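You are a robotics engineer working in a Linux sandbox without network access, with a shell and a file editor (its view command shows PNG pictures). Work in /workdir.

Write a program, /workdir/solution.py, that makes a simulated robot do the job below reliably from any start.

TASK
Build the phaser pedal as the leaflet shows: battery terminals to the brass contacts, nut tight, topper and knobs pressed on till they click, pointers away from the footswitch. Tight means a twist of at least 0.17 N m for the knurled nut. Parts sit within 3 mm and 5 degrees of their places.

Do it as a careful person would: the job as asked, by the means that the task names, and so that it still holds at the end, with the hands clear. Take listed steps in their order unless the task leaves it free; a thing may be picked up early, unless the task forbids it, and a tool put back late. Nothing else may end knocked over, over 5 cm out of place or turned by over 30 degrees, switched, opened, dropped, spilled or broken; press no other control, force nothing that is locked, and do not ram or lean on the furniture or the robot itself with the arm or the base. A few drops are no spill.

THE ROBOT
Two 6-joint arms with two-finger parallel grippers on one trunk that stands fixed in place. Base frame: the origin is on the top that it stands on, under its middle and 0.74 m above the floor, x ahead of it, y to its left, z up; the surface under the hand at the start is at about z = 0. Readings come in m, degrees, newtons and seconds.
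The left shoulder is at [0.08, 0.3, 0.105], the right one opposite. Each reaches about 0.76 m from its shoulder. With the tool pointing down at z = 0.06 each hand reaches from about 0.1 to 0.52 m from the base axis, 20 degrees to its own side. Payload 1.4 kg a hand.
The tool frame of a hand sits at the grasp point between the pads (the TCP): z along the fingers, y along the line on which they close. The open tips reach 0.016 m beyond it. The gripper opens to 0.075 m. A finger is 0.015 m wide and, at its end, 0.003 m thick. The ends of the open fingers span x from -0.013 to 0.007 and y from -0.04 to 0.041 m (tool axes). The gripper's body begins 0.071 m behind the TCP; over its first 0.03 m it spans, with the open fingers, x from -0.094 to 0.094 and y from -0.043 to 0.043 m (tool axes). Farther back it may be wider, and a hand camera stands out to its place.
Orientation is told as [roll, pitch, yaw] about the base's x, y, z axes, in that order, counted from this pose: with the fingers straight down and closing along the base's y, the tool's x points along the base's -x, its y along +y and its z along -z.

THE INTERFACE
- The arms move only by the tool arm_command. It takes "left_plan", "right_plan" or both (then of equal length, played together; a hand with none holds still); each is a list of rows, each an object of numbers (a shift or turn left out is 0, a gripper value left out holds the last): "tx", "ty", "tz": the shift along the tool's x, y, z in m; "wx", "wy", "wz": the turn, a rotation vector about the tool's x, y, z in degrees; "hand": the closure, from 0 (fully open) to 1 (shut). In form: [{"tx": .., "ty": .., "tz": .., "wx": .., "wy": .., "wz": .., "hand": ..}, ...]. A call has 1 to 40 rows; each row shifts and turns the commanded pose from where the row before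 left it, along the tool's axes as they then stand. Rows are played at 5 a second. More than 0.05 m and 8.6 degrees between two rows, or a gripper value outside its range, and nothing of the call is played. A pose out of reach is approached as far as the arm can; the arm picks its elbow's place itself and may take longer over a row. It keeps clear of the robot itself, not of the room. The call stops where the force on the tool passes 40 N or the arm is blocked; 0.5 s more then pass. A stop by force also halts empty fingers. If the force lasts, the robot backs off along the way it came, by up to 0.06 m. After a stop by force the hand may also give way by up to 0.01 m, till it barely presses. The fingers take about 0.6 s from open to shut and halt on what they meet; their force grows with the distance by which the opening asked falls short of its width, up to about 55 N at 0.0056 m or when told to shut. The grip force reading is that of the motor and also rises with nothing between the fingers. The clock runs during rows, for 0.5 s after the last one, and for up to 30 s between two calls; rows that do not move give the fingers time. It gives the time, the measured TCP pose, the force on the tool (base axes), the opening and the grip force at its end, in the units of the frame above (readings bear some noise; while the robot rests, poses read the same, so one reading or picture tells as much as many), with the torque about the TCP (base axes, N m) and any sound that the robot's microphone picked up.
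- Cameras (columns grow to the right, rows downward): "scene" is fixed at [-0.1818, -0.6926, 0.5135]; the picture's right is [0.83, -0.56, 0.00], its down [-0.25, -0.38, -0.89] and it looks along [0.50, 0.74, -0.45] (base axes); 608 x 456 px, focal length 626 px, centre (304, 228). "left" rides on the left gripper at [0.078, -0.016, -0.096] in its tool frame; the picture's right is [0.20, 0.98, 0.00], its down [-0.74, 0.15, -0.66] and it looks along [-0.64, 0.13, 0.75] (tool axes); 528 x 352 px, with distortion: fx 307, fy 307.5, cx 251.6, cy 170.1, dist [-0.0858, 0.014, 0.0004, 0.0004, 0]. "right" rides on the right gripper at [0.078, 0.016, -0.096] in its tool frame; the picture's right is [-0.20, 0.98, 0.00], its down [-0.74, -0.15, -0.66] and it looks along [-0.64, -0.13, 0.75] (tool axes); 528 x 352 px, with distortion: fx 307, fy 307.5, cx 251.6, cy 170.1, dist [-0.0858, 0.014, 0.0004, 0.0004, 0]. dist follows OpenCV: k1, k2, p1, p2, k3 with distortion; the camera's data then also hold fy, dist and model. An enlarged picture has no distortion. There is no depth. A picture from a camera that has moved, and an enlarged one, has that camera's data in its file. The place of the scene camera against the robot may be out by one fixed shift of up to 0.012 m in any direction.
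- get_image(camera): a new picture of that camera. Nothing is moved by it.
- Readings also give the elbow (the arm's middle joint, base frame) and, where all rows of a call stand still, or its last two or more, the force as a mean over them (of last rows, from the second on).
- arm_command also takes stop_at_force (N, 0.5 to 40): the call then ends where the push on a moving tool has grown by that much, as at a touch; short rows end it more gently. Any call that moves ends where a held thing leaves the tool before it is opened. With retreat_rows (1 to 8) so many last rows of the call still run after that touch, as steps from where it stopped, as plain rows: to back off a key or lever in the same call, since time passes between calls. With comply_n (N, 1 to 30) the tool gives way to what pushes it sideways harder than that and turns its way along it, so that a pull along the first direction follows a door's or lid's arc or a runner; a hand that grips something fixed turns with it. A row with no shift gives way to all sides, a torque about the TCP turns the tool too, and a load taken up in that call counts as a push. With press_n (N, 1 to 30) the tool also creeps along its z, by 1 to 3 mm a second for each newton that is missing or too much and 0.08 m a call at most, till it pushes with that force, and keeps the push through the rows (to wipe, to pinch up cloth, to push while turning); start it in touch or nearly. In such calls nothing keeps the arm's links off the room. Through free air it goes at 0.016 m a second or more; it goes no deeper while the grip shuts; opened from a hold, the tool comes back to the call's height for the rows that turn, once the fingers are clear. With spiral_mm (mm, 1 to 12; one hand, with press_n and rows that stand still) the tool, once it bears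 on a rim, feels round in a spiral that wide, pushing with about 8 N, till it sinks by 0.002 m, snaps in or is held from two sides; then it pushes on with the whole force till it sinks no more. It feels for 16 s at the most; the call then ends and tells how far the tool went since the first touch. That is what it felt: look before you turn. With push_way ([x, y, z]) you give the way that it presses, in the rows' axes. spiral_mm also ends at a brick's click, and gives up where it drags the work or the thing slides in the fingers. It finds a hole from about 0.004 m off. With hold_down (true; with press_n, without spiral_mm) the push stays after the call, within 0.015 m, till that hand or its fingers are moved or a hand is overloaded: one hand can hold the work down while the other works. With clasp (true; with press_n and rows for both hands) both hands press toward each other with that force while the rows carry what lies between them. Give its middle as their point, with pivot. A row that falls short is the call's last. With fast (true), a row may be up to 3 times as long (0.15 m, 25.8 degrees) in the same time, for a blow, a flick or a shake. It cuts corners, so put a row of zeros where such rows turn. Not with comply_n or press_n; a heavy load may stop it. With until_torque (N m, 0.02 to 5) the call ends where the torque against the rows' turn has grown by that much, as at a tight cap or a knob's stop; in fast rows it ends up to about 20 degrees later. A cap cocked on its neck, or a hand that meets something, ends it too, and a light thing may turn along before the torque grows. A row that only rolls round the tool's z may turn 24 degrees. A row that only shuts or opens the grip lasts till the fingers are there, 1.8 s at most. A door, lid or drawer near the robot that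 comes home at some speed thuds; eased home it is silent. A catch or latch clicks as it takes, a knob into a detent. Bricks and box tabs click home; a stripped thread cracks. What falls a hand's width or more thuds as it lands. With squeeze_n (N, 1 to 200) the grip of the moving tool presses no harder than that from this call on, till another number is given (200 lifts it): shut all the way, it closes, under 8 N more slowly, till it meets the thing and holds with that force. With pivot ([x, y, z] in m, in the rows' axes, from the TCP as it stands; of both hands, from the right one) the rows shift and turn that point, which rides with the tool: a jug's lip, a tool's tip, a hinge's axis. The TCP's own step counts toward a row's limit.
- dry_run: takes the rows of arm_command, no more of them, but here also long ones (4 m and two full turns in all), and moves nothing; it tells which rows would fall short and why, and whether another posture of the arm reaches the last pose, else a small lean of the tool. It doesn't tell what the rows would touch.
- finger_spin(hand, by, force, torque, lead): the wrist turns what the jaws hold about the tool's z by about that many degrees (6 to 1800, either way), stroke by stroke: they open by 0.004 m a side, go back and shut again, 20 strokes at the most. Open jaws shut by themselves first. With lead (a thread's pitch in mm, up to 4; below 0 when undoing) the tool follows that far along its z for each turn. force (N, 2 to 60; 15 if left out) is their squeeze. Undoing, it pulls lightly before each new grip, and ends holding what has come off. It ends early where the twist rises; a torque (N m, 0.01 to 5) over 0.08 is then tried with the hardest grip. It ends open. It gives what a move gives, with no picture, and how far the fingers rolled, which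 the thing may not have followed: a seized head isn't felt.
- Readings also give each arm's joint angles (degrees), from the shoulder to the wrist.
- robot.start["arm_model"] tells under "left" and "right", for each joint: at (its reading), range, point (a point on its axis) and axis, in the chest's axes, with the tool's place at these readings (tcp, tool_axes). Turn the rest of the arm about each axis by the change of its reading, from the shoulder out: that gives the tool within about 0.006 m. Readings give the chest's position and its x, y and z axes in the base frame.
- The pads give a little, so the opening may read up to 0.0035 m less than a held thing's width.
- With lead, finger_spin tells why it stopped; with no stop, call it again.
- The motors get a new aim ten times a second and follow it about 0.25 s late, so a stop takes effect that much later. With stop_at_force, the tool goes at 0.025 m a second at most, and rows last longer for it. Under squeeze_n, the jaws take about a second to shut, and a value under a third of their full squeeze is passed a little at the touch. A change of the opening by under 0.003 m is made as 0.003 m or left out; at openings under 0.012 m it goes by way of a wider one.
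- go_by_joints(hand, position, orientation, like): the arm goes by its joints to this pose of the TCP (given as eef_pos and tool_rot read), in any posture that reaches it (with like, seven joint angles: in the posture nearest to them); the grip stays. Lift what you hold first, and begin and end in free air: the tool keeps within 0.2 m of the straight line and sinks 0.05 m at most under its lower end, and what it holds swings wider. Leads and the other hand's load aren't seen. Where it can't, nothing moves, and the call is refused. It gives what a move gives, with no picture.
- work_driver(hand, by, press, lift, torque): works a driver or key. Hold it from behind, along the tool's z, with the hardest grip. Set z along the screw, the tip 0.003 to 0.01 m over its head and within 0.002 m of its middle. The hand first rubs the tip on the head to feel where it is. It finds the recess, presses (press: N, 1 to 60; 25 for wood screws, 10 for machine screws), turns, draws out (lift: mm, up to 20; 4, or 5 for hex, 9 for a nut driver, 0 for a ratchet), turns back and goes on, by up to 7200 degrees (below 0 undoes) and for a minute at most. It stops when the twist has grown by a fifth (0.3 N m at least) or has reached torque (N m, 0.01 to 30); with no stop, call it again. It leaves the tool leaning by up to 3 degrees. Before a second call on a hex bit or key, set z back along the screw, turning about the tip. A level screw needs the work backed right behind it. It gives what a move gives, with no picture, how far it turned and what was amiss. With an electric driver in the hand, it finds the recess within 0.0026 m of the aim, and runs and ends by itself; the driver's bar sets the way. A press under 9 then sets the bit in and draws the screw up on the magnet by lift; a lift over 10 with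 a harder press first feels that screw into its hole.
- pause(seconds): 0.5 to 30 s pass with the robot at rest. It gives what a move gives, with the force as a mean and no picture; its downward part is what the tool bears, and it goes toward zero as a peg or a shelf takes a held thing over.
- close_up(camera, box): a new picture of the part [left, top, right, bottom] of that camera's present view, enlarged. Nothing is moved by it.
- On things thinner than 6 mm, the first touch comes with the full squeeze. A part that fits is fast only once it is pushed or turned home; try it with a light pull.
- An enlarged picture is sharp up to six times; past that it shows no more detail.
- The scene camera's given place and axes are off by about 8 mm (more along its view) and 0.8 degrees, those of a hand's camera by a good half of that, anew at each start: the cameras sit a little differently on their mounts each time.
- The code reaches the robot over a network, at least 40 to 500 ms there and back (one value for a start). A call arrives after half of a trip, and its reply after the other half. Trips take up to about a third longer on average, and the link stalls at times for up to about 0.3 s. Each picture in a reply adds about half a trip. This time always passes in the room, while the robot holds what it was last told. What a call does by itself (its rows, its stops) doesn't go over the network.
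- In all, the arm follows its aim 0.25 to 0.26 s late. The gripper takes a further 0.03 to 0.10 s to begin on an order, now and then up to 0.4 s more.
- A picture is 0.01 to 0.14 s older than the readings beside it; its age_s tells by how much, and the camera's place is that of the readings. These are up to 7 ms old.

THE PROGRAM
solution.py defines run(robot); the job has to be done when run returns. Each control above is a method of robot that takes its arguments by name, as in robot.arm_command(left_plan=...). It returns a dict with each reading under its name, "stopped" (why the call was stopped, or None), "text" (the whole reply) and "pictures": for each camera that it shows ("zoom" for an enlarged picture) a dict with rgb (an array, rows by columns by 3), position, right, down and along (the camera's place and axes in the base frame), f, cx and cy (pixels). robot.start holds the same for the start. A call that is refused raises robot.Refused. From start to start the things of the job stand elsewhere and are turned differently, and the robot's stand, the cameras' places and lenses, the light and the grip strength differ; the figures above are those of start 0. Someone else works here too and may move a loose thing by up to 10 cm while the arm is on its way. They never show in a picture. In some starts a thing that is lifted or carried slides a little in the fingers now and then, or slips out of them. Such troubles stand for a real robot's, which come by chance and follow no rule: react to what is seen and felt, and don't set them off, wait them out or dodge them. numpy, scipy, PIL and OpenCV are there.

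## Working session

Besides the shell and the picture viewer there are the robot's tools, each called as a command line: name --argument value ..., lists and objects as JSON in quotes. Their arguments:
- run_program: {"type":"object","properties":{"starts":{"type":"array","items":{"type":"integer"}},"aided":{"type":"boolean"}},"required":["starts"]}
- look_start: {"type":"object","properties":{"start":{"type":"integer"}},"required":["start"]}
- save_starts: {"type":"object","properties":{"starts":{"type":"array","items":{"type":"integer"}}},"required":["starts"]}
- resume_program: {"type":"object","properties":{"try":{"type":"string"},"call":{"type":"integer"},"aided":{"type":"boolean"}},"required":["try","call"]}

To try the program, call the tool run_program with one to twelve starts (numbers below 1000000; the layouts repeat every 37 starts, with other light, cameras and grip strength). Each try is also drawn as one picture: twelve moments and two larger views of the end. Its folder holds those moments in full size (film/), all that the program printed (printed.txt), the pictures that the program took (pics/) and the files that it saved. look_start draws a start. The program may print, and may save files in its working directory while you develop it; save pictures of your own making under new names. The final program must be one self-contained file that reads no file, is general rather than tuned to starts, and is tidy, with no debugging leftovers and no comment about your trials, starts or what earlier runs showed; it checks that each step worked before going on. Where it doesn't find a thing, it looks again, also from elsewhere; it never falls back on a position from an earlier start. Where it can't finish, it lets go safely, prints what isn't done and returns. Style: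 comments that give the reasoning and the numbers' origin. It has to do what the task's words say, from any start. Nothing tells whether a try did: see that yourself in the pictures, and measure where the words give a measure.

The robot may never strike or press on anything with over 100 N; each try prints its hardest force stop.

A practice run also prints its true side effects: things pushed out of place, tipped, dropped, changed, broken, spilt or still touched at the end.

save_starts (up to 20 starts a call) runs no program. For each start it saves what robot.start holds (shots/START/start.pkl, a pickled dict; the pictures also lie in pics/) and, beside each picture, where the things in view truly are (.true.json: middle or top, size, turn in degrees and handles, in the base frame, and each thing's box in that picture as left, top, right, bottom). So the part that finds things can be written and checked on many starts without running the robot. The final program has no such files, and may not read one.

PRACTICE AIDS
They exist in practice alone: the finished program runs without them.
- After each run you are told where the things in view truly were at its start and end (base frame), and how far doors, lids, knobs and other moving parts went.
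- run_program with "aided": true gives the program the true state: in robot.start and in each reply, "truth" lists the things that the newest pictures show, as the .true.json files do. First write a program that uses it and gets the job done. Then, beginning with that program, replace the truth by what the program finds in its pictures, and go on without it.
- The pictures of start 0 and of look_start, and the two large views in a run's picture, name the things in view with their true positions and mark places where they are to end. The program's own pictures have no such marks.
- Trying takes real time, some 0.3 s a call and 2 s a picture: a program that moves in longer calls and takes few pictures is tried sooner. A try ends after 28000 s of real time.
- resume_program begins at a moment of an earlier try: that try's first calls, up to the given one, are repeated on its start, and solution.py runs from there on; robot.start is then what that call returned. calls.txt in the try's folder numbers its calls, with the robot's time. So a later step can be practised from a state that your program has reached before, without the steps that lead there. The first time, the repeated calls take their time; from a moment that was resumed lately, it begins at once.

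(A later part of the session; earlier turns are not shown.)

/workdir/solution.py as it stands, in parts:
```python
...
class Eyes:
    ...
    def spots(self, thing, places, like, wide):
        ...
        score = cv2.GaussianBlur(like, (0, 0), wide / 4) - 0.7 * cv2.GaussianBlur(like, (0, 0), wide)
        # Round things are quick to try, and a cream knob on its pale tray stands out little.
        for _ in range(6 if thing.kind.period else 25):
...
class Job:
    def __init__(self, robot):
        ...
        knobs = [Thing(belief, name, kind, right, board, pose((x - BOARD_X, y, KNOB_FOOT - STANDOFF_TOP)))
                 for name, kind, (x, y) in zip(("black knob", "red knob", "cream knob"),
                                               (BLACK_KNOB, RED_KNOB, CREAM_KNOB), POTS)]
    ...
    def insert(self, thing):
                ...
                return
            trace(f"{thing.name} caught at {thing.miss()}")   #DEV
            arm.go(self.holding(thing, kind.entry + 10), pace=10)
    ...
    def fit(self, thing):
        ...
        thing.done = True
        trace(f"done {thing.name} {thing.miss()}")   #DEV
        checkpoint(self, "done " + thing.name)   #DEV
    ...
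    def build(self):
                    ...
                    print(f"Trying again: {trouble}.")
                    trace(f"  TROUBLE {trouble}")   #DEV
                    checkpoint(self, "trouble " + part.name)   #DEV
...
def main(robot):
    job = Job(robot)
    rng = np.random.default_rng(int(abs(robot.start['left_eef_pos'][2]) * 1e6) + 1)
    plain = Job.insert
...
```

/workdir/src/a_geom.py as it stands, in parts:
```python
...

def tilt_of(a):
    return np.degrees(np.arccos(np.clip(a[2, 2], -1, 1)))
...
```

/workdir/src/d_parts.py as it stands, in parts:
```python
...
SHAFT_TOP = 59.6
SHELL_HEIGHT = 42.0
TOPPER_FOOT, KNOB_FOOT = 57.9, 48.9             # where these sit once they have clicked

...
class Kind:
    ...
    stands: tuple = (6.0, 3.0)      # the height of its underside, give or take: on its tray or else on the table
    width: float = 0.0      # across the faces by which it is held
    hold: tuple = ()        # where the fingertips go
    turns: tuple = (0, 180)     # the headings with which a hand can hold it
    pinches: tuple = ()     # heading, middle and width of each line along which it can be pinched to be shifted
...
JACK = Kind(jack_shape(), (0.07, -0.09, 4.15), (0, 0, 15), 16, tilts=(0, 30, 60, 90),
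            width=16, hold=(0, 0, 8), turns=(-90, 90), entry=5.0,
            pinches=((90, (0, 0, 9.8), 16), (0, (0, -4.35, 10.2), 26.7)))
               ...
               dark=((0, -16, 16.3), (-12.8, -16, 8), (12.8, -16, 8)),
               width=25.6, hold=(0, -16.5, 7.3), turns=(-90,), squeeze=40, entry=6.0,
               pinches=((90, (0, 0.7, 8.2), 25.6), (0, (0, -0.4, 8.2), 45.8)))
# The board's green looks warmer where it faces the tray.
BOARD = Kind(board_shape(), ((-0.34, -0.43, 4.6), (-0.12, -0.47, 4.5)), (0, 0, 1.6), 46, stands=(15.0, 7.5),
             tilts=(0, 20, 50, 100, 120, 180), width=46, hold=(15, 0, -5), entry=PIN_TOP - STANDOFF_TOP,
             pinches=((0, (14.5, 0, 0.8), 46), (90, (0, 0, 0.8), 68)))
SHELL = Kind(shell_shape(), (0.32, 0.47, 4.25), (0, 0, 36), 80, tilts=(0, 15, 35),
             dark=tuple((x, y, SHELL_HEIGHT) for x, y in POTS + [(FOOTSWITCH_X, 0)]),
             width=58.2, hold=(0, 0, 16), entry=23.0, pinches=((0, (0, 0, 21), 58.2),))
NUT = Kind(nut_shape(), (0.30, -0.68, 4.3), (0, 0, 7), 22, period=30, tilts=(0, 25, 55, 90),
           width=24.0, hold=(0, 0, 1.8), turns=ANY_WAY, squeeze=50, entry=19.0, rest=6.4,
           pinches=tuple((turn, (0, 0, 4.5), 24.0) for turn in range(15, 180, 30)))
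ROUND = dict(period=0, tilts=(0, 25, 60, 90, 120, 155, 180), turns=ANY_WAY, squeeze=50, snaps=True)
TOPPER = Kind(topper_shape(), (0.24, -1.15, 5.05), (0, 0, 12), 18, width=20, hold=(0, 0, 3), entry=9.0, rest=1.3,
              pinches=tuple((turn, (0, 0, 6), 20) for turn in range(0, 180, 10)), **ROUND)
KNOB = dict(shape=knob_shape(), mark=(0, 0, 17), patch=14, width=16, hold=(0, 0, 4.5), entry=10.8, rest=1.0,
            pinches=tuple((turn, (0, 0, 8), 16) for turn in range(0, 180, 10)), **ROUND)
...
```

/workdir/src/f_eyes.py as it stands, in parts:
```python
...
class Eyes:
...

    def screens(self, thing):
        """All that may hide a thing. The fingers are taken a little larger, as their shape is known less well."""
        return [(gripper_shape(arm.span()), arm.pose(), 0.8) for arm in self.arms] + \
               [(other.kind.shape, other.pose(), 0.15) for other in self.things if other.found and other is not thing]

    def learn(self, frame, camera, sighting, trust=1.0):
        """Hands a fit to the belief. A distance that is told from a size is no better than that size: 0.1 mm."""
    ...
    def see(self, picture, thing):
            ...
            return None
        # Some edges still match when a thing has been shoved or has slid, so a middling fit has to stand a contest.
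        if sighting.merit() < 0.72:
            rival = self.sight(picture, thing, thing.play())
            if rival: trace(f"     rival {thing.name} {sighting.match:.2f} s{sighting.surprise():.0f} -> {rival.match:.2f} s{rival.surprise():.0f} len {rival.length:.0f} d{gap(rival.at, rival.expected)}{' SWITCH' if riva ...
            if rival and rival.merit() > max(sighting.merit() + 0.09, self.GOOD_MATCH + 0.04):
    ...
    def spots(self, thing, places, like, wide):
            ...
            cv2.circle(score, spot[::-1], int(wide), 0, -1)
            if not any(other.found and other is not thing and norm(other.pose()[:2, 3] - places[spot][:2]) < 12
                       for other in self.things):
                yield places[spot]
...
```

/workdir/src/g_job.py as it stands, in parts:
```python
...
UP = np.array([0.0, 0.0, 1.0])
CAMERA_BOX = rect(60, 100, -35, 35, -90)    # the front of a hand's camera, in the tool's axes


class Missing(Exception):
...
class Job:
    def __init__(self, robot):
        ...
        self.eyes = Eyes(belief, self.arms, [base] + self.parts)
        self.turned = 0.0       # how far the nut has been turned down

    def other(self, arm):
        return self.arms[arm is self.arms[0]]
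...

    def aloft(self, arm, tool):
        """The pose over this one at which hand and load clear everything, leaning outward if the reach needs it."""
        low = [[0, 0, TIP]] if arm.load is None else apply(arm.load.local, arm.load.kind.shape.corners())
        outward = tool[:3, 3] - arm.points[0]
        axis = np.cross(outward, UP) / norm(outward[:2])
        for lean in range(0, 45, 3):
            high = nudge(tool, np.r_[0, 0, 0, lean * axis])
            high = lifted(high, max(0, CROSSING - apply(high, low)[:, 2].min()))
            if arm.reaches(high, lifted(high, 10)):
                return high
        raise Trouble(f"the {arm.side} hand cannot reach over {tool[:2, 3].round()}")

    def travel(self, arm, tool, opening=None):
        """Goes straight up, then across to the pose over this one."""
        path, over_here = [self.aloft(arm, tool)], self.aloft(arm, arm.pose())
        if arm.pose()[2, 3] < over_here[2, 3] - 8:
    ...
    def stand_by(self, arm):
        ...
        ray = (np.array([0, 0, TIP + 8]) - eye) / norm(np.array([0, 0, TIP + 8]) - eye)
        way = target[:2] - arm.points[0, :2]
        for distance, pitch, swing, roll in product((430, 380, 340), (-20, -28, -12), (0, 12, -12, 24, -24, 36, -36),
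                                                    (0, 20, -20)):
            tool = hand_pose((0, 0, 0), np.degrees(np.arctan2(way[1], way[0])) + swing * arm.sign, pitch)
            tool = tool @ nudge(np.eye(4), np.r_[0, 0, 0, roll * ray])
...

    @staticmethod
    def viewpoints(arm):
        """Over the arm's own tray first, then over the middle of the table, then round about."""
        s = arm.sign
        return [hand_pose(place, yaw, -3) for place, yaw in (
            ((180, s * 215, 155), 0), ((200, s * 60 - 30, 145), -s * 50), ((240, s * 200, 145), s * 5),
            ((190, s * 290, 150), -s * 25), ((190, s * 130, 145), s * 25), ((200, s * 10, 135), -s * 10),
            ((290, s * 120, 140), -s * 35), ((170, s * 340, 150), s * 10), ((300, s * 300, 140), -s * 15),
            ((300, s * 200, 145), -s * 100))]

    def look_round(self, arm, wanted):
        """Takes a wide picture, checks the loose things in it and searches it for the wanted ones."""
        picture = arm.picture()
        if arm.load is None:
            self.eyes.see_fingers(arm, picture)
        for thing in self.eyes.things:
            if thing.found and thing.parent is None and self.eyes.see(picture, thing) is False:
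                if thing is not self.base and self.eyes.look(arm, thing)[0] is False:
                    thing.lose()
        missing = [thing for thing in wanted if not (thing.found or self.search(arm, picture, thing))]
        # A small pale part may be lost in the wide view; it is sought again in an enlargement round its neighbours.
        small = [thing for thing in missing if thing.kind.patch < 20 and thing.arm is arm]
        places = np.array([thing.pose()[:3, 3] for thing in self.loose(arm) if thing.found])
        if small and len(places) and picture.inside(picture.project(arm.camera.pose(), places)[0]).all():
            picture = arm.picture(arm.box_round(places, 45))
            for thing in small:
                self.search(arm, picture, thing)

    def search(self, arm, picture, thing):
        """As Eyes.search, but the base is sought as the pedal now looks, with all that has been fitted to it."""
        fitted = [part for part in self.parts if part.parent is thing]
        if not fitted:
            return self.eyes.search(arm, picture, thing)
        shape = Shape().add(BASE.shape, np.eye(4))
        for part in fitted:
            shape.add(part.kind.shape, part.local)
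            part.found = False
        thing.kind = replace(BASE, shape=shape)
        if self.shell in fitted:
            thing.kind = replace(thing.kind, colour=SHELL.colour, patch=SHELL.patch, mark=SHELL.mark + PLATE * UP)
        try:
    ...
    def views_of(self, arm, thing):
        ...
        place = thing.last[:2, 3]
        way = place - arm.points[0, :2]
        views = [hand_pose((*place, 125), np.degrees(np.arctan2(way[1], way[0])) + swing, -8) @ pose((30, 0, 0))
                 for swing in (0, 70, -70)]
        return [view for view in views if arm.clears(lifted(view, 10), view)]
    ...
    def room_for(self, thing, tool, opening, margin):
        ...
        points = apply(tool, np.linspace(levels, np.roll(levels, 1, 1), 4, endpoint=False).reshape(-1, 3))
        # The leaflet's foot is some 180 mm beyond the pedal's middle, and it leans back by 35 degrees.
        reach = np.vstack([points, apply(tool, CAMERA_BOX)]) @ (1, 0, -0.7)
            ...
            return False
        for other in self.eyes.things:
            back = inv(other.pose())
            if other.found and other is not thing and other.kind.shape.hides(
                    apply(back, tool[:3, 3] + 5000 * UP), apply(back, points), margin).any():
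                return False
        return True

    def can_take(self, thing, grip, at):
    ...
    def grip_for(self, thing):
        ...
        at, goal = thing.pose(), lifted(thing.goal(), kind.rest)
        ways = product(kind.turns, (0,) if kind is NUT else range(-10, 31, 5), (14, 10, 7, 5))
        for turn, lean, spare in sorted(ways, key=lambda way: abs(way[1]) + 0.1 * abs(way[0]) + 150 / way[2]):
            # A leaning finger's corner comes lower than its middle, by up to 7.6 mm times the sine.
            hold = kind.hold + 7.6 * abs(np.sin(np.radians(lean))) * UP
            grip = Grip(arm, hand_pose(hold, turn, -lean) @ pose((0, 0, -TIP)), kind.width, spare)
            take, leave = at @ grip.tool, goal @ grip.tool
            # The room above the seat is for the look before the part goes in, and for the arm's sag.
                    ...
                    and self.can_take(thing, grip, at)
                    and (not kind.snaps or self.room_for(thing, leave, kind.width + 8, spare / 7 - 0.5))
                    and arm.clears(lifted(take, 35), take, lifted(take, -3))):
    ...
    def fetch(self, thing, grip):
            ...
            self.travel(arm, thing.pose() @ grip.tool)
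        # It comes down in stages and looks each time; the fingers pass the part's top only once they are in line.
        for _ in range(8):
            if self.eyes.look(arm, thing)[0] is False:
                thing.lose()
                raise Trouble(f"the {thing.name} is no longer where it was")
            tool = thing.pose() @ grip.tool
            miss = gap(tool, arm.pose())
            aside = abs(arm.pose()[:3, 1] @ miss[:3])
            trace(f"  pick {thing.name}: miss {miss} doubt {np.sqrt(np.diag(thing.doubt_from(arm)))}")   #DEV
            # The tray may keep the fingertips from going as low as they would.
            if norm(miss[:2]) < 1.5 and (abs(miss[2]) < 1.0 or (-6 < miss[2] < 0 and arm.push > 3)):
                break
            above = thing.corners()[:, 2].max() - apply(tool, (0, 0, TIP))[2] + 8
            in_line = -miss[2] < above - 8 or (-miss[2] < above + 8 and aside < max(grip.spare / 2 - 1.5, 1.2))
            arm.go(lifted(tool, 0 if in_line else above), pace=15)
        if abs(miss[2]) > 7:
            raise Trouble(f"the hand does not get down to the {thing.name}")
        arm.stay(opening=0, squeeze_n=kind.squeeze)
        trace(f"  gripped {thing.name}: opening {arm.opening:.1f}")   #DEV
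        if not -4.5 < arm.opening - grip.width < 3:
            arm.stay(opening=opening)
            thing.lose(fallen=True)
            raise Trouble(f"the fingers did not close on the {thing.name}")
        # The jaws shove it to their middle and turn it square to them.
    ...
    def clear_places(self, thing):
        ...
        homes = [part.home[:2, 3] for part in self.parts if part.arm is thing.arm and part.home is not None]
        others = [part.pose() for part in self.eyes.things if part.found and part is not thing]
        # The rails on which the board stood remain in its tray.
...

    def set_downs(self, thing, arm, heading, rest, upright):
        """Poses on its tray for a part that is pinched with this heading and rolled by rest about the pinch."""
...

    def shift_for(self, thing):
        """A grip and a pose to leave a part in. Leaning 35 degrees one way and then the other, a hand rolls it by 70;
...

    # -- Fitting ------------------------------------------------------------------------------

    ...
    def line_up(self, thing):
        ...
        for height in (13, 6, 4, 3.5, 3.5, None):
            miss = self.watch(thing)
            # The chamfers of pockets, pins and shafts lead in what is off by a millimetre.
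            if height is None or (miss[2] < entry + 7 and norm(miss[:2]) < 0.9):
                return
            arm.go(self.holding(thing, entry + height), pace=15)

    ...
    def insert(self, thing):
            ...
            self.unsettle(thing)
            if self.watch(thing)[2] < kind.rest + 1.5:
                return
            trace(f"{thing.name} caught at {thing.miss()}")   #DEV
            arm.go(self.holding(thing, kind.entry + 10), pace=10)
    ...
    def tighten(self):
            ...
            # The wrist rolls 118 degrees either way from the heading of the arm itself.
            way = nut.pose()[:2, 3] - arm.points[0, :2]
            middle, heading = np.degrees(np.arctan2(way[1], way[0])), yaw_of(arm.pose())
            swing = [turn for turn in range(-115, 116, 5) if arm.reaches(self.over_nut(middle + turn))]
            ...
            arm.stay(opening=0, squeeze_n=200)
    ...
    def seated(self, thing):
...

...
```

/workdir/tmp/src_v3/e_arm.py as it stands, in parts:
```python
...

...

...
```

View /workdir/tmp/a.png

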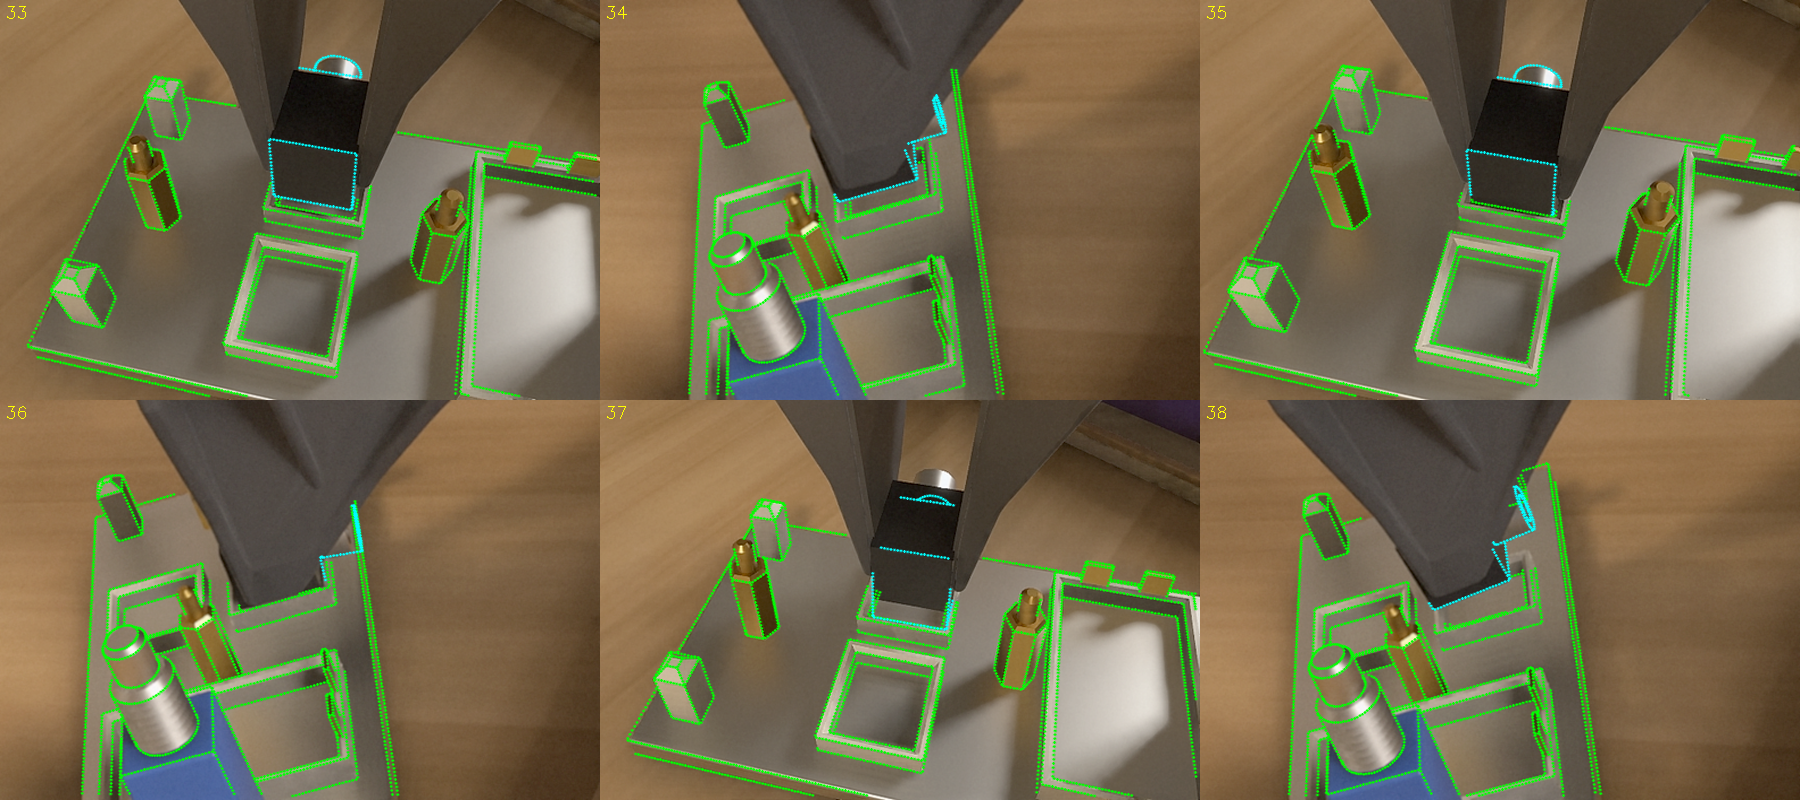

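```bash
cd /workdir && cp -r src tmp/src_v4 && cd tmp && cat > e1.py <<'EOF'
from ed import *
f=F('f')
f.sub('''        # Some edges still match when a thing has been shoved or has slid, so a middling fit has to stand a contest.
        if sighting.merit() < 0.72:
''','''        # Some edges still match when a thing has been shoved or has slid, so a middling fit has to stand a contest.
        # Not so with a part in the other hand, of which the fingers may leave only a strip in view.
        if sighting.merit() < 0.72 and (thing.parent not in self.arms or thing.parent is picture.camera.parent):
''')
f.save()

f=F('e')
f.sub('''    def joints_for(self, tool):
        """The joint readings at which the tool truly has this pose; None where it is out of reach."""''',
'''    def joints_for(self, tool, margin=0.0):
        """The joint readings at which the tool truly has this pose; None where it is out of reach."""''')
f.sub("(q > self.range[:, 0] + 1.5) & (q < self.range[:, 1] - 1.5)","(q > self.range[:, 0] + margin) & (q < self.range[:, 1] - margin)")
f.sub('''        return all(self.joints_for(tool) is not None for tool in tools)''',
'''        """Plans keep two degrees from the joints' ends, for the corrections that later pictures bring."""
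        return all(self.joints_for(tool, 2.0) is not None for tool in tools)''')
f.sub('''        # More lag than friction explains is sag under a load; the next move makes up for it.
        self.aim = self.q + np.clip(self.aim - self.q, -1.5 * self.PLAY, 1.5 * self.PLAY)
''','''        # Unless the hand has met something, more lag than friction explains is sag; the next move makes up for it.
        if self.push < self.TOUCH:
            self.aim = self.q + np.clip(self.aim - self.q, -1.5 * self.PLAY, 1.5 * self.PLAY)
''')
f.sub('''    SLACK = np.array([0.9, 0.9, 0.9, 0.25, 0.25, 0.25])
''','''    SLACK = np.array([0.9, 0.9, 0.9, 0.25, 0.25, 0.25])
    TOUCH = 5.0     # newtons; in free air, friction alone reads as an upward push of up to 4
''')
f.save()

f=F('d')
f.sub('''    width: float = 0.0      # across the faces by which it is held
    hold: tuple = ()        # where the fingertips go
''','''    holds: tuple = ()       # where the fingertips go, and its width there; the last is for use after a fall
''')
f.sub("width=16, hold=(0, 0, 8), turns","holds=(((0, 0, 8), 16),), turns")
f.sub("width=25.6, hold=(0, -16.5, 7.3), turns","holds=(((0, -16.5, 7.3), 25.6),), turns")
f.sub('''# The board's green looks warmer where it faces the tray.
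''','''# The board's green looks warmer where it faces the tray. Off its rails, its edges lie too low for the fingers, and it
# is held by the bushings of two pots.
''')
f.sub('''tilts=(0, 20, 50, 100, 120, 180), width=46, hold=(15, 0, -5), entry=PIN_TOP - STANDOFF_TOP,
             pinches=''','''tilts=(0, 20, 50, 100, 120, 180), holds=(((15, 0, -5), 46), ((14.5, 0, 12.5), 36.5)),
             entry=PIN_TOP - STANDOFF_TOP, pinches=''')
f.sub("width=58.2, hold=(0, 0, 16), entry","holds=(((0, 0, 16), 58.2),), entry")
f.sub("width=24.0, hold=(0, 0, 1.8), turns","holds=(((0, 0, 1.8), NUT_WIDTH),), turns")
f.sub("(turn, (0, 0, 4.5), 24.0)","(turn, (0, 0, 4.5), NUT_WIDTH)")
f.sub('''(0, 0, 12), 18, width=20, hold=(0, 0, 3), entry=9.0, rest=1.3,''','''(0, 0, 12), 18, holds=(((0, 0, 3), 20),), entry=9.0, rest=1.3,''')
f.sub("patch=14, width=16, hold=(0, 0, 4.5), entry","patch=14, holds=(((0, 0, 4.5), 16),), entry")
f.sub("SHELL_HEIGHT = 42.0\n","SHELL_HEIGHT, NUT_WIDTH = 42.0, 24.0\n")
f.save()

f=F('g')
f.sub("NUT.width","NUT_WIDTH")
f.sub('''CAMERA_BOX = rect(60, 100, -35, 35, -90)    # the front of a hand's camera, in the tool's axes
''','''CAMERA_BOX = rect(60, 100, -35, 35, -90)    # the front of a hand's camera, in the tool's axes
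LEANS = range(-35, 36, 5)                   # leaning any more, the gripper's body comes too near the table
''')
f.sub('''        self.turned = 0.0       # how far the nut has been turned down
''','''        self.turned = 0.0       # how far the nut has been turned down
        self.snags = []         # where fingertips have landed on something that is not known, such as a tray's rim
''')
f.between('    def aloft(','    def travel(','''    def aloft(self, arm, tool):
        """The pose over this one at which hand and load clear everything.
        Where the reach needs it, the hand leans outward, straightens up or turns a little."""
        low = [[0, 0, TIP]] if arm.load is None else apply(arm.load.local, arm.load.kind.shape.corners())
        outward = tool[:3, 3] - arm.points[0]
        axis = np.cross(outward, UP) / norm(outward[:2])
        straighten = gap(hand_pose(tool[:3, 3], yaw_of(tool)), tool)
        for turn, share, lean in product((0, 5, -5), (0, 0.3, 0.6, 1), range(0, 45, 3)):
            high = nudge(nudge(tool, share * straighten), np.r_[0, 0, 0, lean * axis + turn * UP])
            high = lifted(high, max(0, CROSSING - apply(high, low)[:, 2].min()))
            if arm.reaches(high, lifted(high, 10)):
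                return high
        raise Trouble(f"the {arm.side} hand cannot reach over {tool[:2, 3].round()}")

''')
f.sub('''        # The leaflet's foot is some 180 mm''','''        if any(norm(tip[:2] - snag[:2]) < 7 and tip[2] < snag[2] - 4
               for tip in fingertips(tool, opening) for snag in self.snags):
            return False
        # The leaflet's foot is some 180 mm''')
f.sub('''        ways = product(kind.turns, (0,) if kind is NUT''','''        hold, width = kind.holds[-1 if thing.fallen else 0]
        ways = product(kind.turns, (0,) if kind is NUT''')
f.sub('''            hold = kind.hold + 7.6 * abs(np.sin(np.radians(lean))) * UP
            grip = Grip(arm, hand_pose(hold, turn, -lean) @ pose((0, 0, -TIP)), kind.width, spare)
''','''            tips = hold + 7.6 * abs(np.sin(np.radians(lean))) * UP
            grip = Grip(arm, hand_pose(tips, turn, -lean) @ pose((0, 0, -TIP)), width, spare)
''')
f.sub("leave, kind.width + 8,","leave, width + 8,")
f.between("        # It comes down in stages and looks","        arm.stay(opening=0, squeeze_n=kind.squeeze)",'''        # It comes down in stages and looks each time; the fingers pass the part's top only once they are in line.
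        in_line = False
        for _ in range(8):
            if self.eyes.look(arm, thing)[0] is False:
                thing.lose()
                raise Trouble(f"the {thing.name} is no longer where it was")
            tool = thing.pose() @ grip.tool
            miss = gap(tool, arm.pose())
            aside = abs(arm.pose()[:3, 1] @ miss[:3])
            trace(f"  pick {thing.name}: miss {miss} F {arm.push}")   #DEV
            # The tray may keep the fingertips from going as low as they would.
            if ((norm(miss[:2]) < 1.5 and (abs(miss[2]) < 1.0 or (-6 < miss[2] < 0 and arm.push > 3)))
                    or (in_line and arm.push > arm.TOUCH)):
                break
            above = thing.corners()[:, 2].max() - apply(tool, (0, 0, TIP))[2] + 8
            in_line = -miss[2] < above - 8 or (-miss[2] < above + 8 and aside < max(grip.spare / 2 - 1.5, 1.2))
            arm.go(lifted(tool, 0 if in_line else above), pace=15)
        if abs(miss[2]) > 6:
            self.snags += list(fingertips(arm.pose(), opening))
            arm.go(self.aloft(arm, arm.pose()))
            thing.lose(fallen=True)
            raise Trouble(f"the hand does not get down to the {thing.name}")
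''')
f.between("    def set_downs(","    # -- Fitting",'''    @staticmethod
    def landing(kind, tool, lean):
        """What is left to put right when a hand that holds a part so lets go at this lean: 100 for each quarter turn
        by which the part comes to lie off upright, and the degrees through which it has to topple."""
        length, _, height = np.ptp(apply(pose(yaw=-yaw_of(tool)), np.vstack(kind.shape.solids)), axis=0)
        tipping = np.degrees(np.arctan2(length, height))        # rolled any further, it falls on its side
        roll = tilt_of(hand_pose((0, 0, 0), 0, lean) @ inv(tool))
        quarters = int(roll + 10 > tipping) + int(roll + 10 > 180 - tipping)       # 10 degrees are for safety
        return 100 * quarters + abs(roll - 90 * quarters)

    def set_downs(self, thing, grip, lean):
        """Poses in which a hand that leans so can bring a part down on its tray, the best first."""
        points, middle = np.vstack(thing.kind.shape.solids), thing.kind.shape.corners().mean(0)
        upright, poses = self.landing(thing.kind, grip.tool, lean) < 100, []
        for (rank, place), turn in product(enumerate(self.clear_places(thing)), range(0, 360, 15)):
            at = hand_pose((0, 0, 0), turn, lean) @ inv(grip.tool)
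            at[:3, 3] += np.r_[place - apply(at, middle)[:2], TRAY - apply(at, points)[:, 2].min()]
            # Upright, it is to be turned as in its seat. Otherwise the pinch is to point at the shoulder,
            # for then the wrist can lean either way about it.
            if upright:
                off = wrap(turn - yaw_of(grip.tool) - yaw_of(thing.goal()), thing.kind.period or 15)
            else:
                off = wrap(turn - 90 - heading_of(place - grip.arm.points[0, :2]), 180)
            poses.append((abs(off) + 10 * rank, at))
        return [at for _, at in sorted(poses, key=lambda each: each[0])]

    def can_leave(self, thing, grip, at):
        """Whether hand and part can come down to this pose of the part, with no other part beneath."""
        others = np.vstack([other.corners() for other in self.eyes.things if other.found and other is not thing]
                           + [at[:3, 3] + 1000 * UP])
        return (tilt_of(at @ grip.tool @ DOWN) < LEANS[-1] + 3
                and not thing.kind.shape.hides(apply(inv(at), at[:3, 3] - 5000 * UP), apply(inv(at), others[:-1] + 100 * UP), 4.0).any()
                and self.can_take(thing, grip, at) and grip.arm.clears(at @ grip.tool))

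    def shift_for(self, thing):
        """The grip with which to shift a part. Leaning 35 degrees one way and then the other, a hand rolls it by 70;
        it topples the rest of the way by itself. So a part that is upside down is first laid on its side."""
        at, ways = thing.pose(), []
        for (heading, middle, width), flip, turn in product(thing.kind.pinches, (0, 180), range(-180, 180, 5)):
            tool = hand_pose(middle, heading + flip, turn)
            take_lean, askew = tilt_of(at @ tool @ DOWN), abs((at @ tool)[2, 1])
            for lean in LEANS if take_lean < LEANS[-1] + 3 else ():
                left = self.landing(thing.kind, tool, lean)
                if 90 * (left // 100) < tilt_of(at) + 30:
                    ways.append((left + 0.7 * max(take_lean, abs(lean)) + 100 * askew, tool, width, lean))
        floor = apply(at, np.vstack(thing.kind.shape.solids))[:, 2].min()
        tips = rect(-3.4, 7.6, 0, 0, TIP)
        for _, tool, width, lean in sorted(ways, key=lambda way: way[0]):
            # The fingertips pass the part's middle as far as its floor lets them.
            past = min(5, apply(at @ tool @ pose((0, 0, -TIP)), tips)[:, 2].min() - floor - 1)
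            for arm, spare in product((thing.arm, self.other(thing.arm)), (14, 7)):
                grip = Grip(arm, tool @ pose((0, 0, past - TIP)), width, spare)
                if (self.can_take(thing, grip, at) and arm.clears(lifted(at @ grip.tool, 35), at @ grip.tool)
                        and any(self.can_leave(thing, grip, leave) for leave in self.set_downs(thing, grip, lean))):
                    trace(f"  shift {thing.name} by {arm.side} w{width} past {past:.1f} leans {tilt_of(at @ tool @ DOWN):.0f} {lean} landing {self.landing(thing.kind, tool, lean):.0f}")   #DEV
                    return grip
        # A fresh look may show it otherwise, and what stopped the fingers may have been the part itself.
        thing.lose()
        self.snags.clear()
        raise Trouble(f"no hand can take the {thing.name} as it lies")

    def shift(self, thing):
        grip = self.shift_for(thing)
        idle = self.other(grip.arm)
        self.travel(idle, self.viewpoints(idle)[0])
        self.fetch(thing, grip)
        self.set_down(grip.arm)

    def set_down(self, arm):
        """Leaves the held part on its tray, as near upright as it gets, touching down with a light push."""
        thing = arm.load
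        grip = Grip(arm, inv(thing.local), arm.load_width, 7)
        leans = sorted(LEANS, key=lambda lean: self.landing(thing.kind, grip.tool, lean) + 0.7 * abs(lean))
        ways = [at for lean in leans for at in self.set_downs(thing, grip, lean)]
        # The place where it was first seen is the best, unless it has just been taken from there.
        ways.insert(0 if norm(thing.pose()[:2, 3] - thing.home[:2, 3]) > 25 else len(ways), thing.home)
        at = next((at for at in ways if self.can_leave(thing, grip, at)), None)
        if at is None:
            raise Trouble(f"there is no place to set the {thing.name} down")
        trace(f"  set down {thing.name} at {at[:3, 3]} t{tilt_of(at):.0f} y{yaw_of(at):.0f} lean {tilt_of(at @ grip.tool @ DOWN):.0f}")   #DEV
        tool = at @ grip.tool
        self.travel(arm, tool)
        self.eyes.look(arm, thing)
        # It may have slid in the fingers on the way.
        points = np.vstack(thing.kind.shape.solids)
        tool = lifted(tool, apply(at, points)[:, 2].min() - apply(tool @ thing.local, points)[:, 2].min())
        arm.go(lifted(tool, 10), pace=15)
        arm.press(tool, 3, pace=2.5)
        self.let_go(arm, None)
        thing.lose(fallen=True)
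        arm.go(self.aloft(arm, arm.pose()))

''')
f.sub('''            if self.watch(thing)[2] < kind.rest + 1.5:
                return
''','''            miss = self.watch(thing)
            # The fingertips may land on a pocket's wall first; a part that is level drops the rest of the way.
            if miss[2] < kind.rest + (3.0 if kind.rest == 0 and norm(miss[3:5]) < 3 else 1.5):
                return
''')
f.sub("norm(miss[:2]) < 2.3 and","norm(miss[:2]) < 2.5 and")
f.sub('''        """Sets a held part down where it was first seen, and lifts the hand clear."""
        if arm.load is not None:
            self.set_down(arm, arm.load.home)''','''        """Sets a held part down, and lifts the hand clear."""
        if arm.load is not None:
            self.set_down(arm)''')
f.sub("np.degrees(np.arctan2(way[1], way[0]))","heading_of(way)",0)
f.save()

f=F('a')
f.sub('''def tilt_of(a):''','''def heading_of(way):
    return np.degrees(np.arctan2(way[1], way[0]))


def tilt_of(a):''')
f.save()
f=F('e')
f.sub('''        way = tool[:2, 3] - self.points[0, :2]
        swing = np.degrees(np.arctan2(way[1], way[0]))
''','''        swing = self.swing_to(tool[:3, 3])
''')
f.sub('''    def joints_for(''','''    def swing_to(self, place):
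        """The heading from the shoulder to a place."""
        x, y = place[:2] - self.points[0, :2]
        return np.degrees(np.arctan2(y, x))

    def joints_for(''')
f.sub('''class Arm(Uncertain):''','''def fingertips(tool, opening):
    return apply(tool, [(0, -opening / 2, TIP), (0, opening / 2, TIP)])


class Arm(Uncertain):''')
f.save()
f=F('a')
f.sub('''def heading_of(way):
    return np.degrees(np.arctan2(way[1], way[0]))


''','')
f.save()
f=F('g')
f.sub("        way = target[:2] - arm.points[0, :2]\n","")
f.sub("hand_pose((0, 0, 0), heading_of(way) + swing * arm.sign","hand_pose((0, 0, 0), arm.swing_to(target) + swing * arm.sign")
f.sub('''        way = place - arm.points[0, :2]
        views = [hand_pose((*place, 125), heading_of(way) + swing, -8) @ pose((30, 0, 0))
                 for swing in (0, 70, -70)]''','''        views = [hand_pose((*place, 125), arm.swing_to(place) + swing, -8) @ pose((30, 0, 0)) for swing in (0, 70, -70)]''')
f.sub("heading_of(place - grip.arm.points[0, :2])","grip.arm.swing_to(place)")
f.sub('''            way = nut.pose()[:2, 3] - arm.points[0, :2]
            middle, heading = heading_of(way), yaw_of(arm.pose())''','''            middle, heading = arm.swing_to(nut.pose()[:3, 3]), yaw_of(arm.pose())''')
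f.between("    def can_leave(","    def shift_for(",'''    def can_leave(self, thing, grip, at):
        """Whether hand and part can come down to this pose of the part, with no other part beneath."""
        back = inv(at)
        return (tilt_of(at @ grip.tool @ DOWN) < LEANS[-1] + 3
                and not any(thing.kind.shape.hides(apply(back, 5000 * UP), apply(back, other.corners() - 100 * UP),
                                                   4.0).any() for other in self.eyes.others(thing))
                and self.can_take(thing, grip, at) and grip.arm.clears(at @ grip.tool))

''')
f.sub('''        for other in self.eyes.things:
            back = inv(other.pose())
            if other.found and other is not thing and other.kind.shape.hides(
                    apply(back, tool[:3, 3] + 5000 * UP), apply(back, points), margin).any():
                return False
        return True
''','''        return not any(other.kind.shape.covers(other.pose(), points, margin) for other in self.eyes.others(thing))
''')
f.between("        back = inv(at)\n        return (tilt_of","    def shift_for(",'''        return (tilt_of(at @ grip.tool @ DOWN) < LEANS[-1] + 3
                and not any(thing.kind.shape.covers(lifted(at, 100), other.corners(), 4.0)
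                            for other in self.eyes.others(thing))
                and self.can_take(thing, grip, at) and grip.arm.clears(at @ grip.tool))

''')
f.sub("[part.pose() for part in self.eyes.things if part.found and part is not thing]","[other.pose() for other in self.eyes.others(thing)]")
f.save()
f=F('a')
f.s=f.s.rstrip('\n')+'''

    def covers(self, at, points, margin):
        """Whether any of these points lies in or under the shape at this pose."""
        return self.hides(apply(inv(at), at[:3, 3] + (0, 0, 5000)), apply(inv(at), points), margin).any()
'''
f.save()
f=F('f')
f.sub('''    def screens(self, thing):''','''    def others(self, thing):
        return [other for other in self.things if other.found and other is not thing]

    def screens(self, thing):''')
f.sub("for other in self.things if other.found and other is not thing]\n\n    def learn","for other in self.others(thing)]\n\n    def learn")
f.sub('''            if not any(other.found and other is not thing and norm(other.pose()[:2, 3] - places[spot][:2]) < 12
                       for other in self.things):''','''            if all(norm(other.pose()[:2, 3] - places[spot][:2]) > 12 for other in self.others(thing)):''')
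f.save()
EOF
python3 e1.py && cd .. && grep -n "heading_of\|\.width\|kind\.hold\b" src/*.py; cat tmp/mock3.py
```

```text
src/g_job.py:227:                and self.room_for(thing, tool, min(grip.width + grip.spare, WIDEST), grip.spare / 4))
src/g_job.py:252:        opening = min(grip.width + grip.spare, WIDEST)
src/g_job.py:283:        if not -4.5 < arm.opening - grip.width < 3:
src/g_job.py:289:        arm.load, arm.load_width = thing, grip.width
import sys,time
src=open('/workdir/tmp/mock2.py').read();exec(src[:src.index('for k in map(int')])
rng=np.random.default_rng(int(sys.argv[1]));M['DEV']['level']=0
RESTS={'battery':[(0,0),(90,90),(90,270),(180,0),(90,0)],'circuit board':[(0,0),(102,90),(102,270),(120,0),(180,0)],'first jack':[(0,0),(90,0),(90,90)],'red knob':[(90,0),(180,0)],'topper':[(90,0),(180,0)],'nut':[(90,0)],'shell':[(0,0)]}
import collections;res=collections.defaultdict(list)
for it in range(int(sys.argv[2])):
    k=rng.choice([0,2,4,5,6,7,8,9,10,12,14,15,17,19])
    m=Mock(k);job=m.job=M['Job'](M['Recorder'](m));L=list(LAY[k])
    for t in job.eyes.things:
        n=t.name.split()[-1];c=[x for x in L if x[0]==n];L.remove(c[0]);t.put(None,pose((c[0][1][0]*1000,c[0][1][1]*1000,t.kind.stands[0]),c[0][2]+(0 if n in('nut','topper') else 90)),np.ones(6));t.found=True;t.home=t.pose()
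    name=rng.choice(sys.argv[3].split(','));name=[n for n in RESTS if name in n][0];th=[t for t in job.parts if t.name==name][0]
    for p in job.parts[:job.parts.index(th)]: p.put(p.on,p.seat,np.ones(6));p.done=True
    tilt,spin=RESTS[name][rng.integers(len(RESTS[name]))];pts=np.vstack(th.kind.shape.solids);mid=th.kind.shape.corners().mean(0)
    for _ in range(99):
        at=pose((*(th.home[:2,3]+rng.normal(0,20,2)),0),rng.uniform(0,360),tilt)@pose(yaw=spin)@pose(-mid);at=M['lifted'](at,6-M['apply'](at,pts)[:,2].min());w=M['apply'](at,pts)
        if all(not o.kind.shape.hides(M['apply'](M['inv'](o.pose()),w.mean(0)+[0,0,5000]),M['apply'](M['inv'](o.pose()),np.c_[w[:,:2],w[:,2]*0+7]),3).any() for o in job.eyes.things if o is not th): break
    t0=time.time();steps=[]
    for n in range(5):
        th.put(None,at,np.ones(6));th.found=True
        if job.grip_for(th): steps.append('ok');break
        try: g,leave=job.shift_for(th)
        except M['Trouble']: steps.append(f'FAIL@{at[:2,3].round()}');break
        t=M['tilt_of'](leave);steps.append(f'{g.arm.side[0]}{t:.0f}')
        new=0 if t<62 else (102 if 'board' in name else 90)
        ax=np.cross([0,0,1],leave[:3,2]);at=M['nudge'](leave,np.r_[0,0,0,ax/(np.linalg.norm(ax)+1e-9)*(new-t)]);at=M['lifted'](at,6-M['apply'](at,pts)[:,2].min())
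    res[name,tilt,spin%180].append('>'.join(steps)+(f'({time.time()-t0:.0f}s)' if time.time()-t0>8 else ''))
for k in sorted(res): print(k,dict(collections.Counter(res[k])))
```

```bash
cd /workdir/tmp && cat > e2.py <<'EOF'
from ed import *
f=F('g')
f.between("    def set_down(self, arm):","        self.travel(arm, tool)\n        self.eyes.look(arm, thing)\n        # It may",'''    def leave_for(self, thing, grip):
        """The pose in which to leave a part that is held so: on its tray, and as near upright as it gets."""
        leans = sorted(LEANS, key=lambda lean: self.landing(thing.kind, grip.tool, lean) + 0.7 * abs(lean))
        ways = [at for lean in leans for at in self.set_downs(thing, grip, lean)]
        # The place where it was first seen is the best, unless it has just been taken from there.
        ways.insert(0 if norm(thing.pose()[:2, 3] - thing.home[:2, 3]) > 25 else len(ways), thing.home)
        for at in ways:
            if self.can_leave(thing, grip, at):
                trace(f"  set down {thing.name} at {at[:3, 3]} t{tilt_of(at):.0f} y{yaw_of(at):.0f} lean {tilt_of(at @ grip.tool @ DOWN):.0f}")   #DEV
                return at
        raise Trouble(f"there is no place to set the {thing.name} down")

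    def set_down(self, arm):
        """Touches the held part down with a light push and lets go. It will be looked for afresh."""
        thing = arm.load
        at = self.leave_for(thing, Grip(arm, inv(thing.local), arm.load_width, 7))
        tool = at @ inv(thing.local)
''')
f.save()
s=open('mock3.py').read()
s=s.replace("try: g,leave=job.shift_for(th)","try: g=job.shift_for(th);leave=job.leave_for(th,g)")
open('mock3.py','w').write(s)
EOF
python3 e2.py && cd .. && python3 build.py tmp/exp.py && nproc && (for s in 1 2; do timeout 500 python3 tmp/mock3.py $s 30 battery,board > tmp/m$s.txt 2>&1 & done; for s in 3 4; do timeout 500 python3 tmp/mock3.py $s 30 jack,knob,topper,nut,shell > tmp/m$s.txt 2>&1 & done; wait; cat tmp/m[1-4].txt | cut -c1-250)
```

```text
2
('battery', 90, 0) {'r20>ok': 1, 'l40>ok': 2, 'l20>ok': 1}
('battery', 90, 90) {'l20>ok': 6, 'l40>ok': 1}
('battery', 180, 0) {'l110>l20>ok': 4, 'FAIL@[389. 150.](23s)': 1}
('circuit board', 0, 0) {'ok': 1}
('circuit board', 102, 90) {'l30>ok': 8}
('circuit board', 120, 0) {'l50>ok': 2}
('circuit board', 180, 0) {'l110>l30>ok': 3}
('battery', 0, 0) {'l0>ok': 2, 'ok': 3}
('battery', 90, 0) {'l20>ok': 2}
('battery', 90, 90) {'l20>ok': 2, 'r20>ok': 1}
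('battery', 180, 0) {'l110>l20>ok': 3, 'l110>l20>l0>ok': 1}
('circuit board', 0, 0) {'ok': 1}
('circuit board', 102, 90) {'l30>ok': 4, 'l40>ok': 1, 'l35>ok': 1}
('circuit board', 120, 0) {'l50>ok': 4, 'r50>ok': 3}
('circuit board', 180, 0) {'l110>l30>ok': 1, 'r110>l30>ok': 1}
('first jack', 0, 0) {'ok': 2, 'l0>ok': 1}
('first jack', 90, 0) {'l20>ok': 3}
('first jack', 90, 90) {'l20>ok': 2, 'r20>ok': 1}
('nut', 90, 0) {'r20>ok': 6}
('red knob', 90, 0) {'r20>ok': 5}
('red knob', 180, 0) {'r110>l20>ok': 1}
('shell', 0, 0) {'ok': 5}
('topper', 90, 0) {'r25>ok': 1, 'r90>r20>ok(9s)': 1}
('topper', 180, 0) {'r110>r20>ok': 2}
('first jack', 90, 0) {'l20>ok': 2, 'r20>ok': 1}
('first jack', 90, 90) {'l20>ok': 4, 'r20>ok': 1}
('nut', 90, 0) {'r20>ok': 6, 'l20>ok': 1}
('red knob', 90, 0) {'r20>ok': 1}
('red knob', 180, 0) {'r110>r20>ok': 3}
('shell', 0, 0) {'ok': 4, 'r0>r0>r0>r0>r0': 1}
('topper', 90, 0) {'r20>ok': 2}
('topper', 180, 0) {'r110>r20>ok': 3, 'r110>l20>ok': 1}
```

```bash
cd /workdir && sed -e "s/t=M\['tilt_of'\](leave);steps.append(f'{g.arm.side\[0\]}{t:.0f}')/t=M['tilt_of'](leave);steps.append(f'{g.arm.side[0]}{t:.0f} L{k} from {at[:2,3].round()} y{M[\"yaw_of\"](at):.0f} to {leave[:2,3].round()} y{M[\"yaw_of\"](leave):.0f} home {th.home[:2,3].round()} y{M[\"yaw_of\"](th.home):.0f}')/" tmp/mock3.py > tmp/mock3v.py && timeout 550 python3 tmp/mock3v.py 5 60 shell | tr '>' '\n' | cut -c1-200 | head -40
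```

```text
('shell', 0, 0) {'ok': 53, 'r0 L8 from [ 266. -149.] y-178 to [ 288. -150.] y-180 home [ 288. -150.] y1
r0 L8 from [ 288. -150.] y-180 to [ 288. -150.] y-180 home [ 288. -150.] y1
r0 L8 from [ 288. -150.] y-180 to [ 288. -150.] y-180 home [ 288. -150.] y1
r0 L8 from [ 288. -150.] y-180 to [ 288. -150.] y-180 home [ 288. -150.] y1
r0 L8 from [ 288. -150.] y-180 to [ 288. -150.] y-180 home [ 288. -150.] y1': 1, 'r0 L7 from [ 326. -212.] y-131 to [ 299. -204.] y165 home [ 299. -204.] y-6
r0 L7 from [ 299. -204.] y165 to [ 299. -204.] y165 home [ 299. -204.] y-6
r0 L7 from [ 299. -204.] y165 to [ 299. -204.] y165 home [ 299. -204.] y-6
r0 L7 from [ 299. -204.] y165 to [ 299. -204.] y165 home [ 299. -204.] y-6
r0 L7 from [ 299. -204.] y165 to [ 299. -204.] y165 home [ 299. -204.] y-6': 1, 'r0 L19 from [ 309. -144.] y-103 to [ 304. -146.] y165 home [ 304. -146.] y-5
r0 L19 from [ 304. -146.] y165 to [ 304. -146.] y165 home [ 304. -146.] y-5
r0 L19 from [ 304. -146.] y165 to [ 304. -146.] y165 home [ 304. -146.] y-5
r0 L19 from [ 304. -146.] y165 to [ 304. -146.] y165 home [ 304. -146.] y-5
r0 L19 from [ 304. -146.] y165 to [ 304. -146.] y165 home [ 304. -146.] y-5': 1, 'r0 L7 from [ 276. -196.] y-161 to [ 299. -204.] y165 home [ 299. -204.] y-6
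r0 L7 from [ 299. -204.] y165 to [ 299. -204.] y165 home [ 299. -204.] y-6
r0 L7 from [ 299. -204.] y165 to [ 299. -204.] y165 home [ 299. -204.] y-6
r0 L7 from [ 299. -204.] y165 to [ 299. -204.] y165 home [ 299. -204.] y-6
r0 L7 from [ 299. -204.] y165 to [ 299. -204.] y165 home [ 299. -204.] y-6': 1, 'r0 L4 from [ 300. -122.] y-161 to [ 298. -160.] y165 home [ 298. -160.] y-3
r0 L4 from [ 298. -160.] y165 to [ 298. -160.] y165 home [ 298. -160.] y-3
r0 L4 from [ 298. -160.] y165 to [ 298. -160.] y165 home [ 298. -160.] y-3
r0 L4 from [ 298. -160.] y165 to [ 298. -160.] y165 home [ 298. -160.] y-3
r0 L4 from [ 298. -160.] y165 to [ 298. -160.] y165 home [ 298. -160.] y-3': 1, 'r0 L4 from [ 303. -166.] y-146 to [ 298. -160.] y165 home [ 298. -160.] y-3
r0 L4 from [ 298. -160.] y165 to [ 298. -160.] y165 home [ 298. -160.] y-3
r0 L4 from [ 298. -160.] y165 to [ 298. -160.] y165 home [ 298. -160.] y-3
r0 L4 from [ 298. -160.] y165 to [ 298. -160.] y165 home [ 298. -160.] y-3
r0 L4 from [ 298. -160.] y165 to [ 298. -160.] y165 home [ 298. -160.] y-3': 1, 'r0 L19 from [ 326. -134.] y-145 to [ 304. -146.] y165 home [ 304. -146.] y-5
r0 L19 from [ 304. -146.] y165 to [ 304. -146.] y165 home [ 304. -146.] y-5
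r0 L19 from [ 304. -146.] y165 to [ 304. -146.] y165 home [ 304. -146.] y-5
r0 L19 from [ 304. -146.] y165 to [ 304. -146.] y165 home [ 304. -146.] y-5
r0 L19 from [ 304. -146.] y165 to [ 304. -146.] y165 home [ 304. -146.] y-5': 1}
```

```bash
cd /workdir/tmp && python3 - <<'EOF'
from ed import *
F('g').sub("ways.insert(0 if norm(thing.pose()[:2, 3] - thing.home[:2, 3]) > 25 else","ways.insert(0 if norm(gap(thing.pose(), thing.home)) > 25 else").save()
EOF
cat > expd.py <<'EOF'
def main(robot):
    job = Job(robot)
    seed = int(abs(robot.start['left_eef_pos'][2]) * 1e6) + int(abs(robot.start['right_eef_pos'][2]) * 1e4)
    rng = np.random.default_rng(seed)
    group = rng.integers(2) if GROUP is None else GROUP
    if group == 0:
        drops, last = {'battery': 3, 'circuit board': 3}, 4
    else:
        drops, last = {n: 1 for n in ('first jack', 'shell', 'nut', 'topper', rng.choice(['red knob', 'cream knob', 'black knob']))}, 10
    shove = rng.choice(['circuit board', 'shell', 'nut', 'topper', 'red knob'])
    plain, story = Job.insert, []

    def insert(self, thing):
        nonlocal shove
        arm = thing.arm
        if drops.get(thing.name, 0) <= 0:
            if thing.name == shove:
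                shove = None
                story.append('SHOVE')
                a = rng.uniform(0, 6.28)
                self.base.local = nudge(self.base.local, [35 * np.cos(a), 35 * np.sin(a), 0, 0, 0, 0])
            return plain(self, thing)
        drops[thing.name] -= 1
        homes = np.mean([p.home[:2, 3] for p in self.parts if p.arm is arm and p.home is not None], axis=0)
        for _ in range(50):
            place = (thing.home[:2, 3] + homes) / 2 + rng.normal(0, 8, 2)
            tool = hand_pose((*place, 110), rng.uniform(-100, 60), rng.uniform(-35, 35), rng.uniform(-30, 30))
            if group:
                tool = nudge(arm.pose(), np.r_[0, 0, rng.uniform(45, 70), rng.normal(0, 5 if thing.kind is SHELL else 18, 2), 0])
            if arm.reaches(tool) and self.room_for(thing, tool, 60, 0) and arm.clears(tool):
                break
        if group:
            arm.go(lifted(arm.pose(), 35), tool)
        else:
            self.travel(arm, tool)
        arm.load = None
        thing.lose(fallen=True)
        arm.stay(3, opening=WIDEST)
        arm.stay(3)
        raise Trouble(f'DROP {thing.name}')
    Job.insert = insert
    plain_shift = Job.shift

    def shift(self, thing):
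        story.append(f'shift{tilt_of(thing.pose()):.0f}')
        plain_shift(self, thing)
    Job.shift = shift
    try:
        job.survey()
        for part in job.parts[:last]:
            same = []
            for _ in range(24):
                try:
                    for arm in job.arms:
                        if arm.load is not None and job.base.found:
                            job.give_up(arm)
                    if not part.done:
                        job.fit(part)
                except Trouble as trouble:
                    trace(f"  TROUBLE {trouble}")
                    text = str(trouble).replace('the ', '').replace('circuit ', '')
                    story.append(text[:34])
                    checkpoint(job, 'trouble')
                    same.append(text[:20])
                    if same.count(text[:20]) > 3:
                        return
            if not part.done:
                return
        story.append('ALL DONE')
    except Missing as m:
        story.append(str(m))
        checkpoint(job, 'missing')
    finally:
        print(group, '; '.join(story))


GROUP = None
EOF
python3 - <<'EOF'
from ed import *
f=F('g')
f.sub('trace(f"done {thing.name}','trace(f" done {thing.name}').sub('trace(f"{thing.name} caught','trace(f" {thing.name} caught').save()
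EOF
cd .. && python3 build.py tmp/expd.py && python3 -m pyflakes solution.py 2>/dev/null | head
```

```text
(no output)
```

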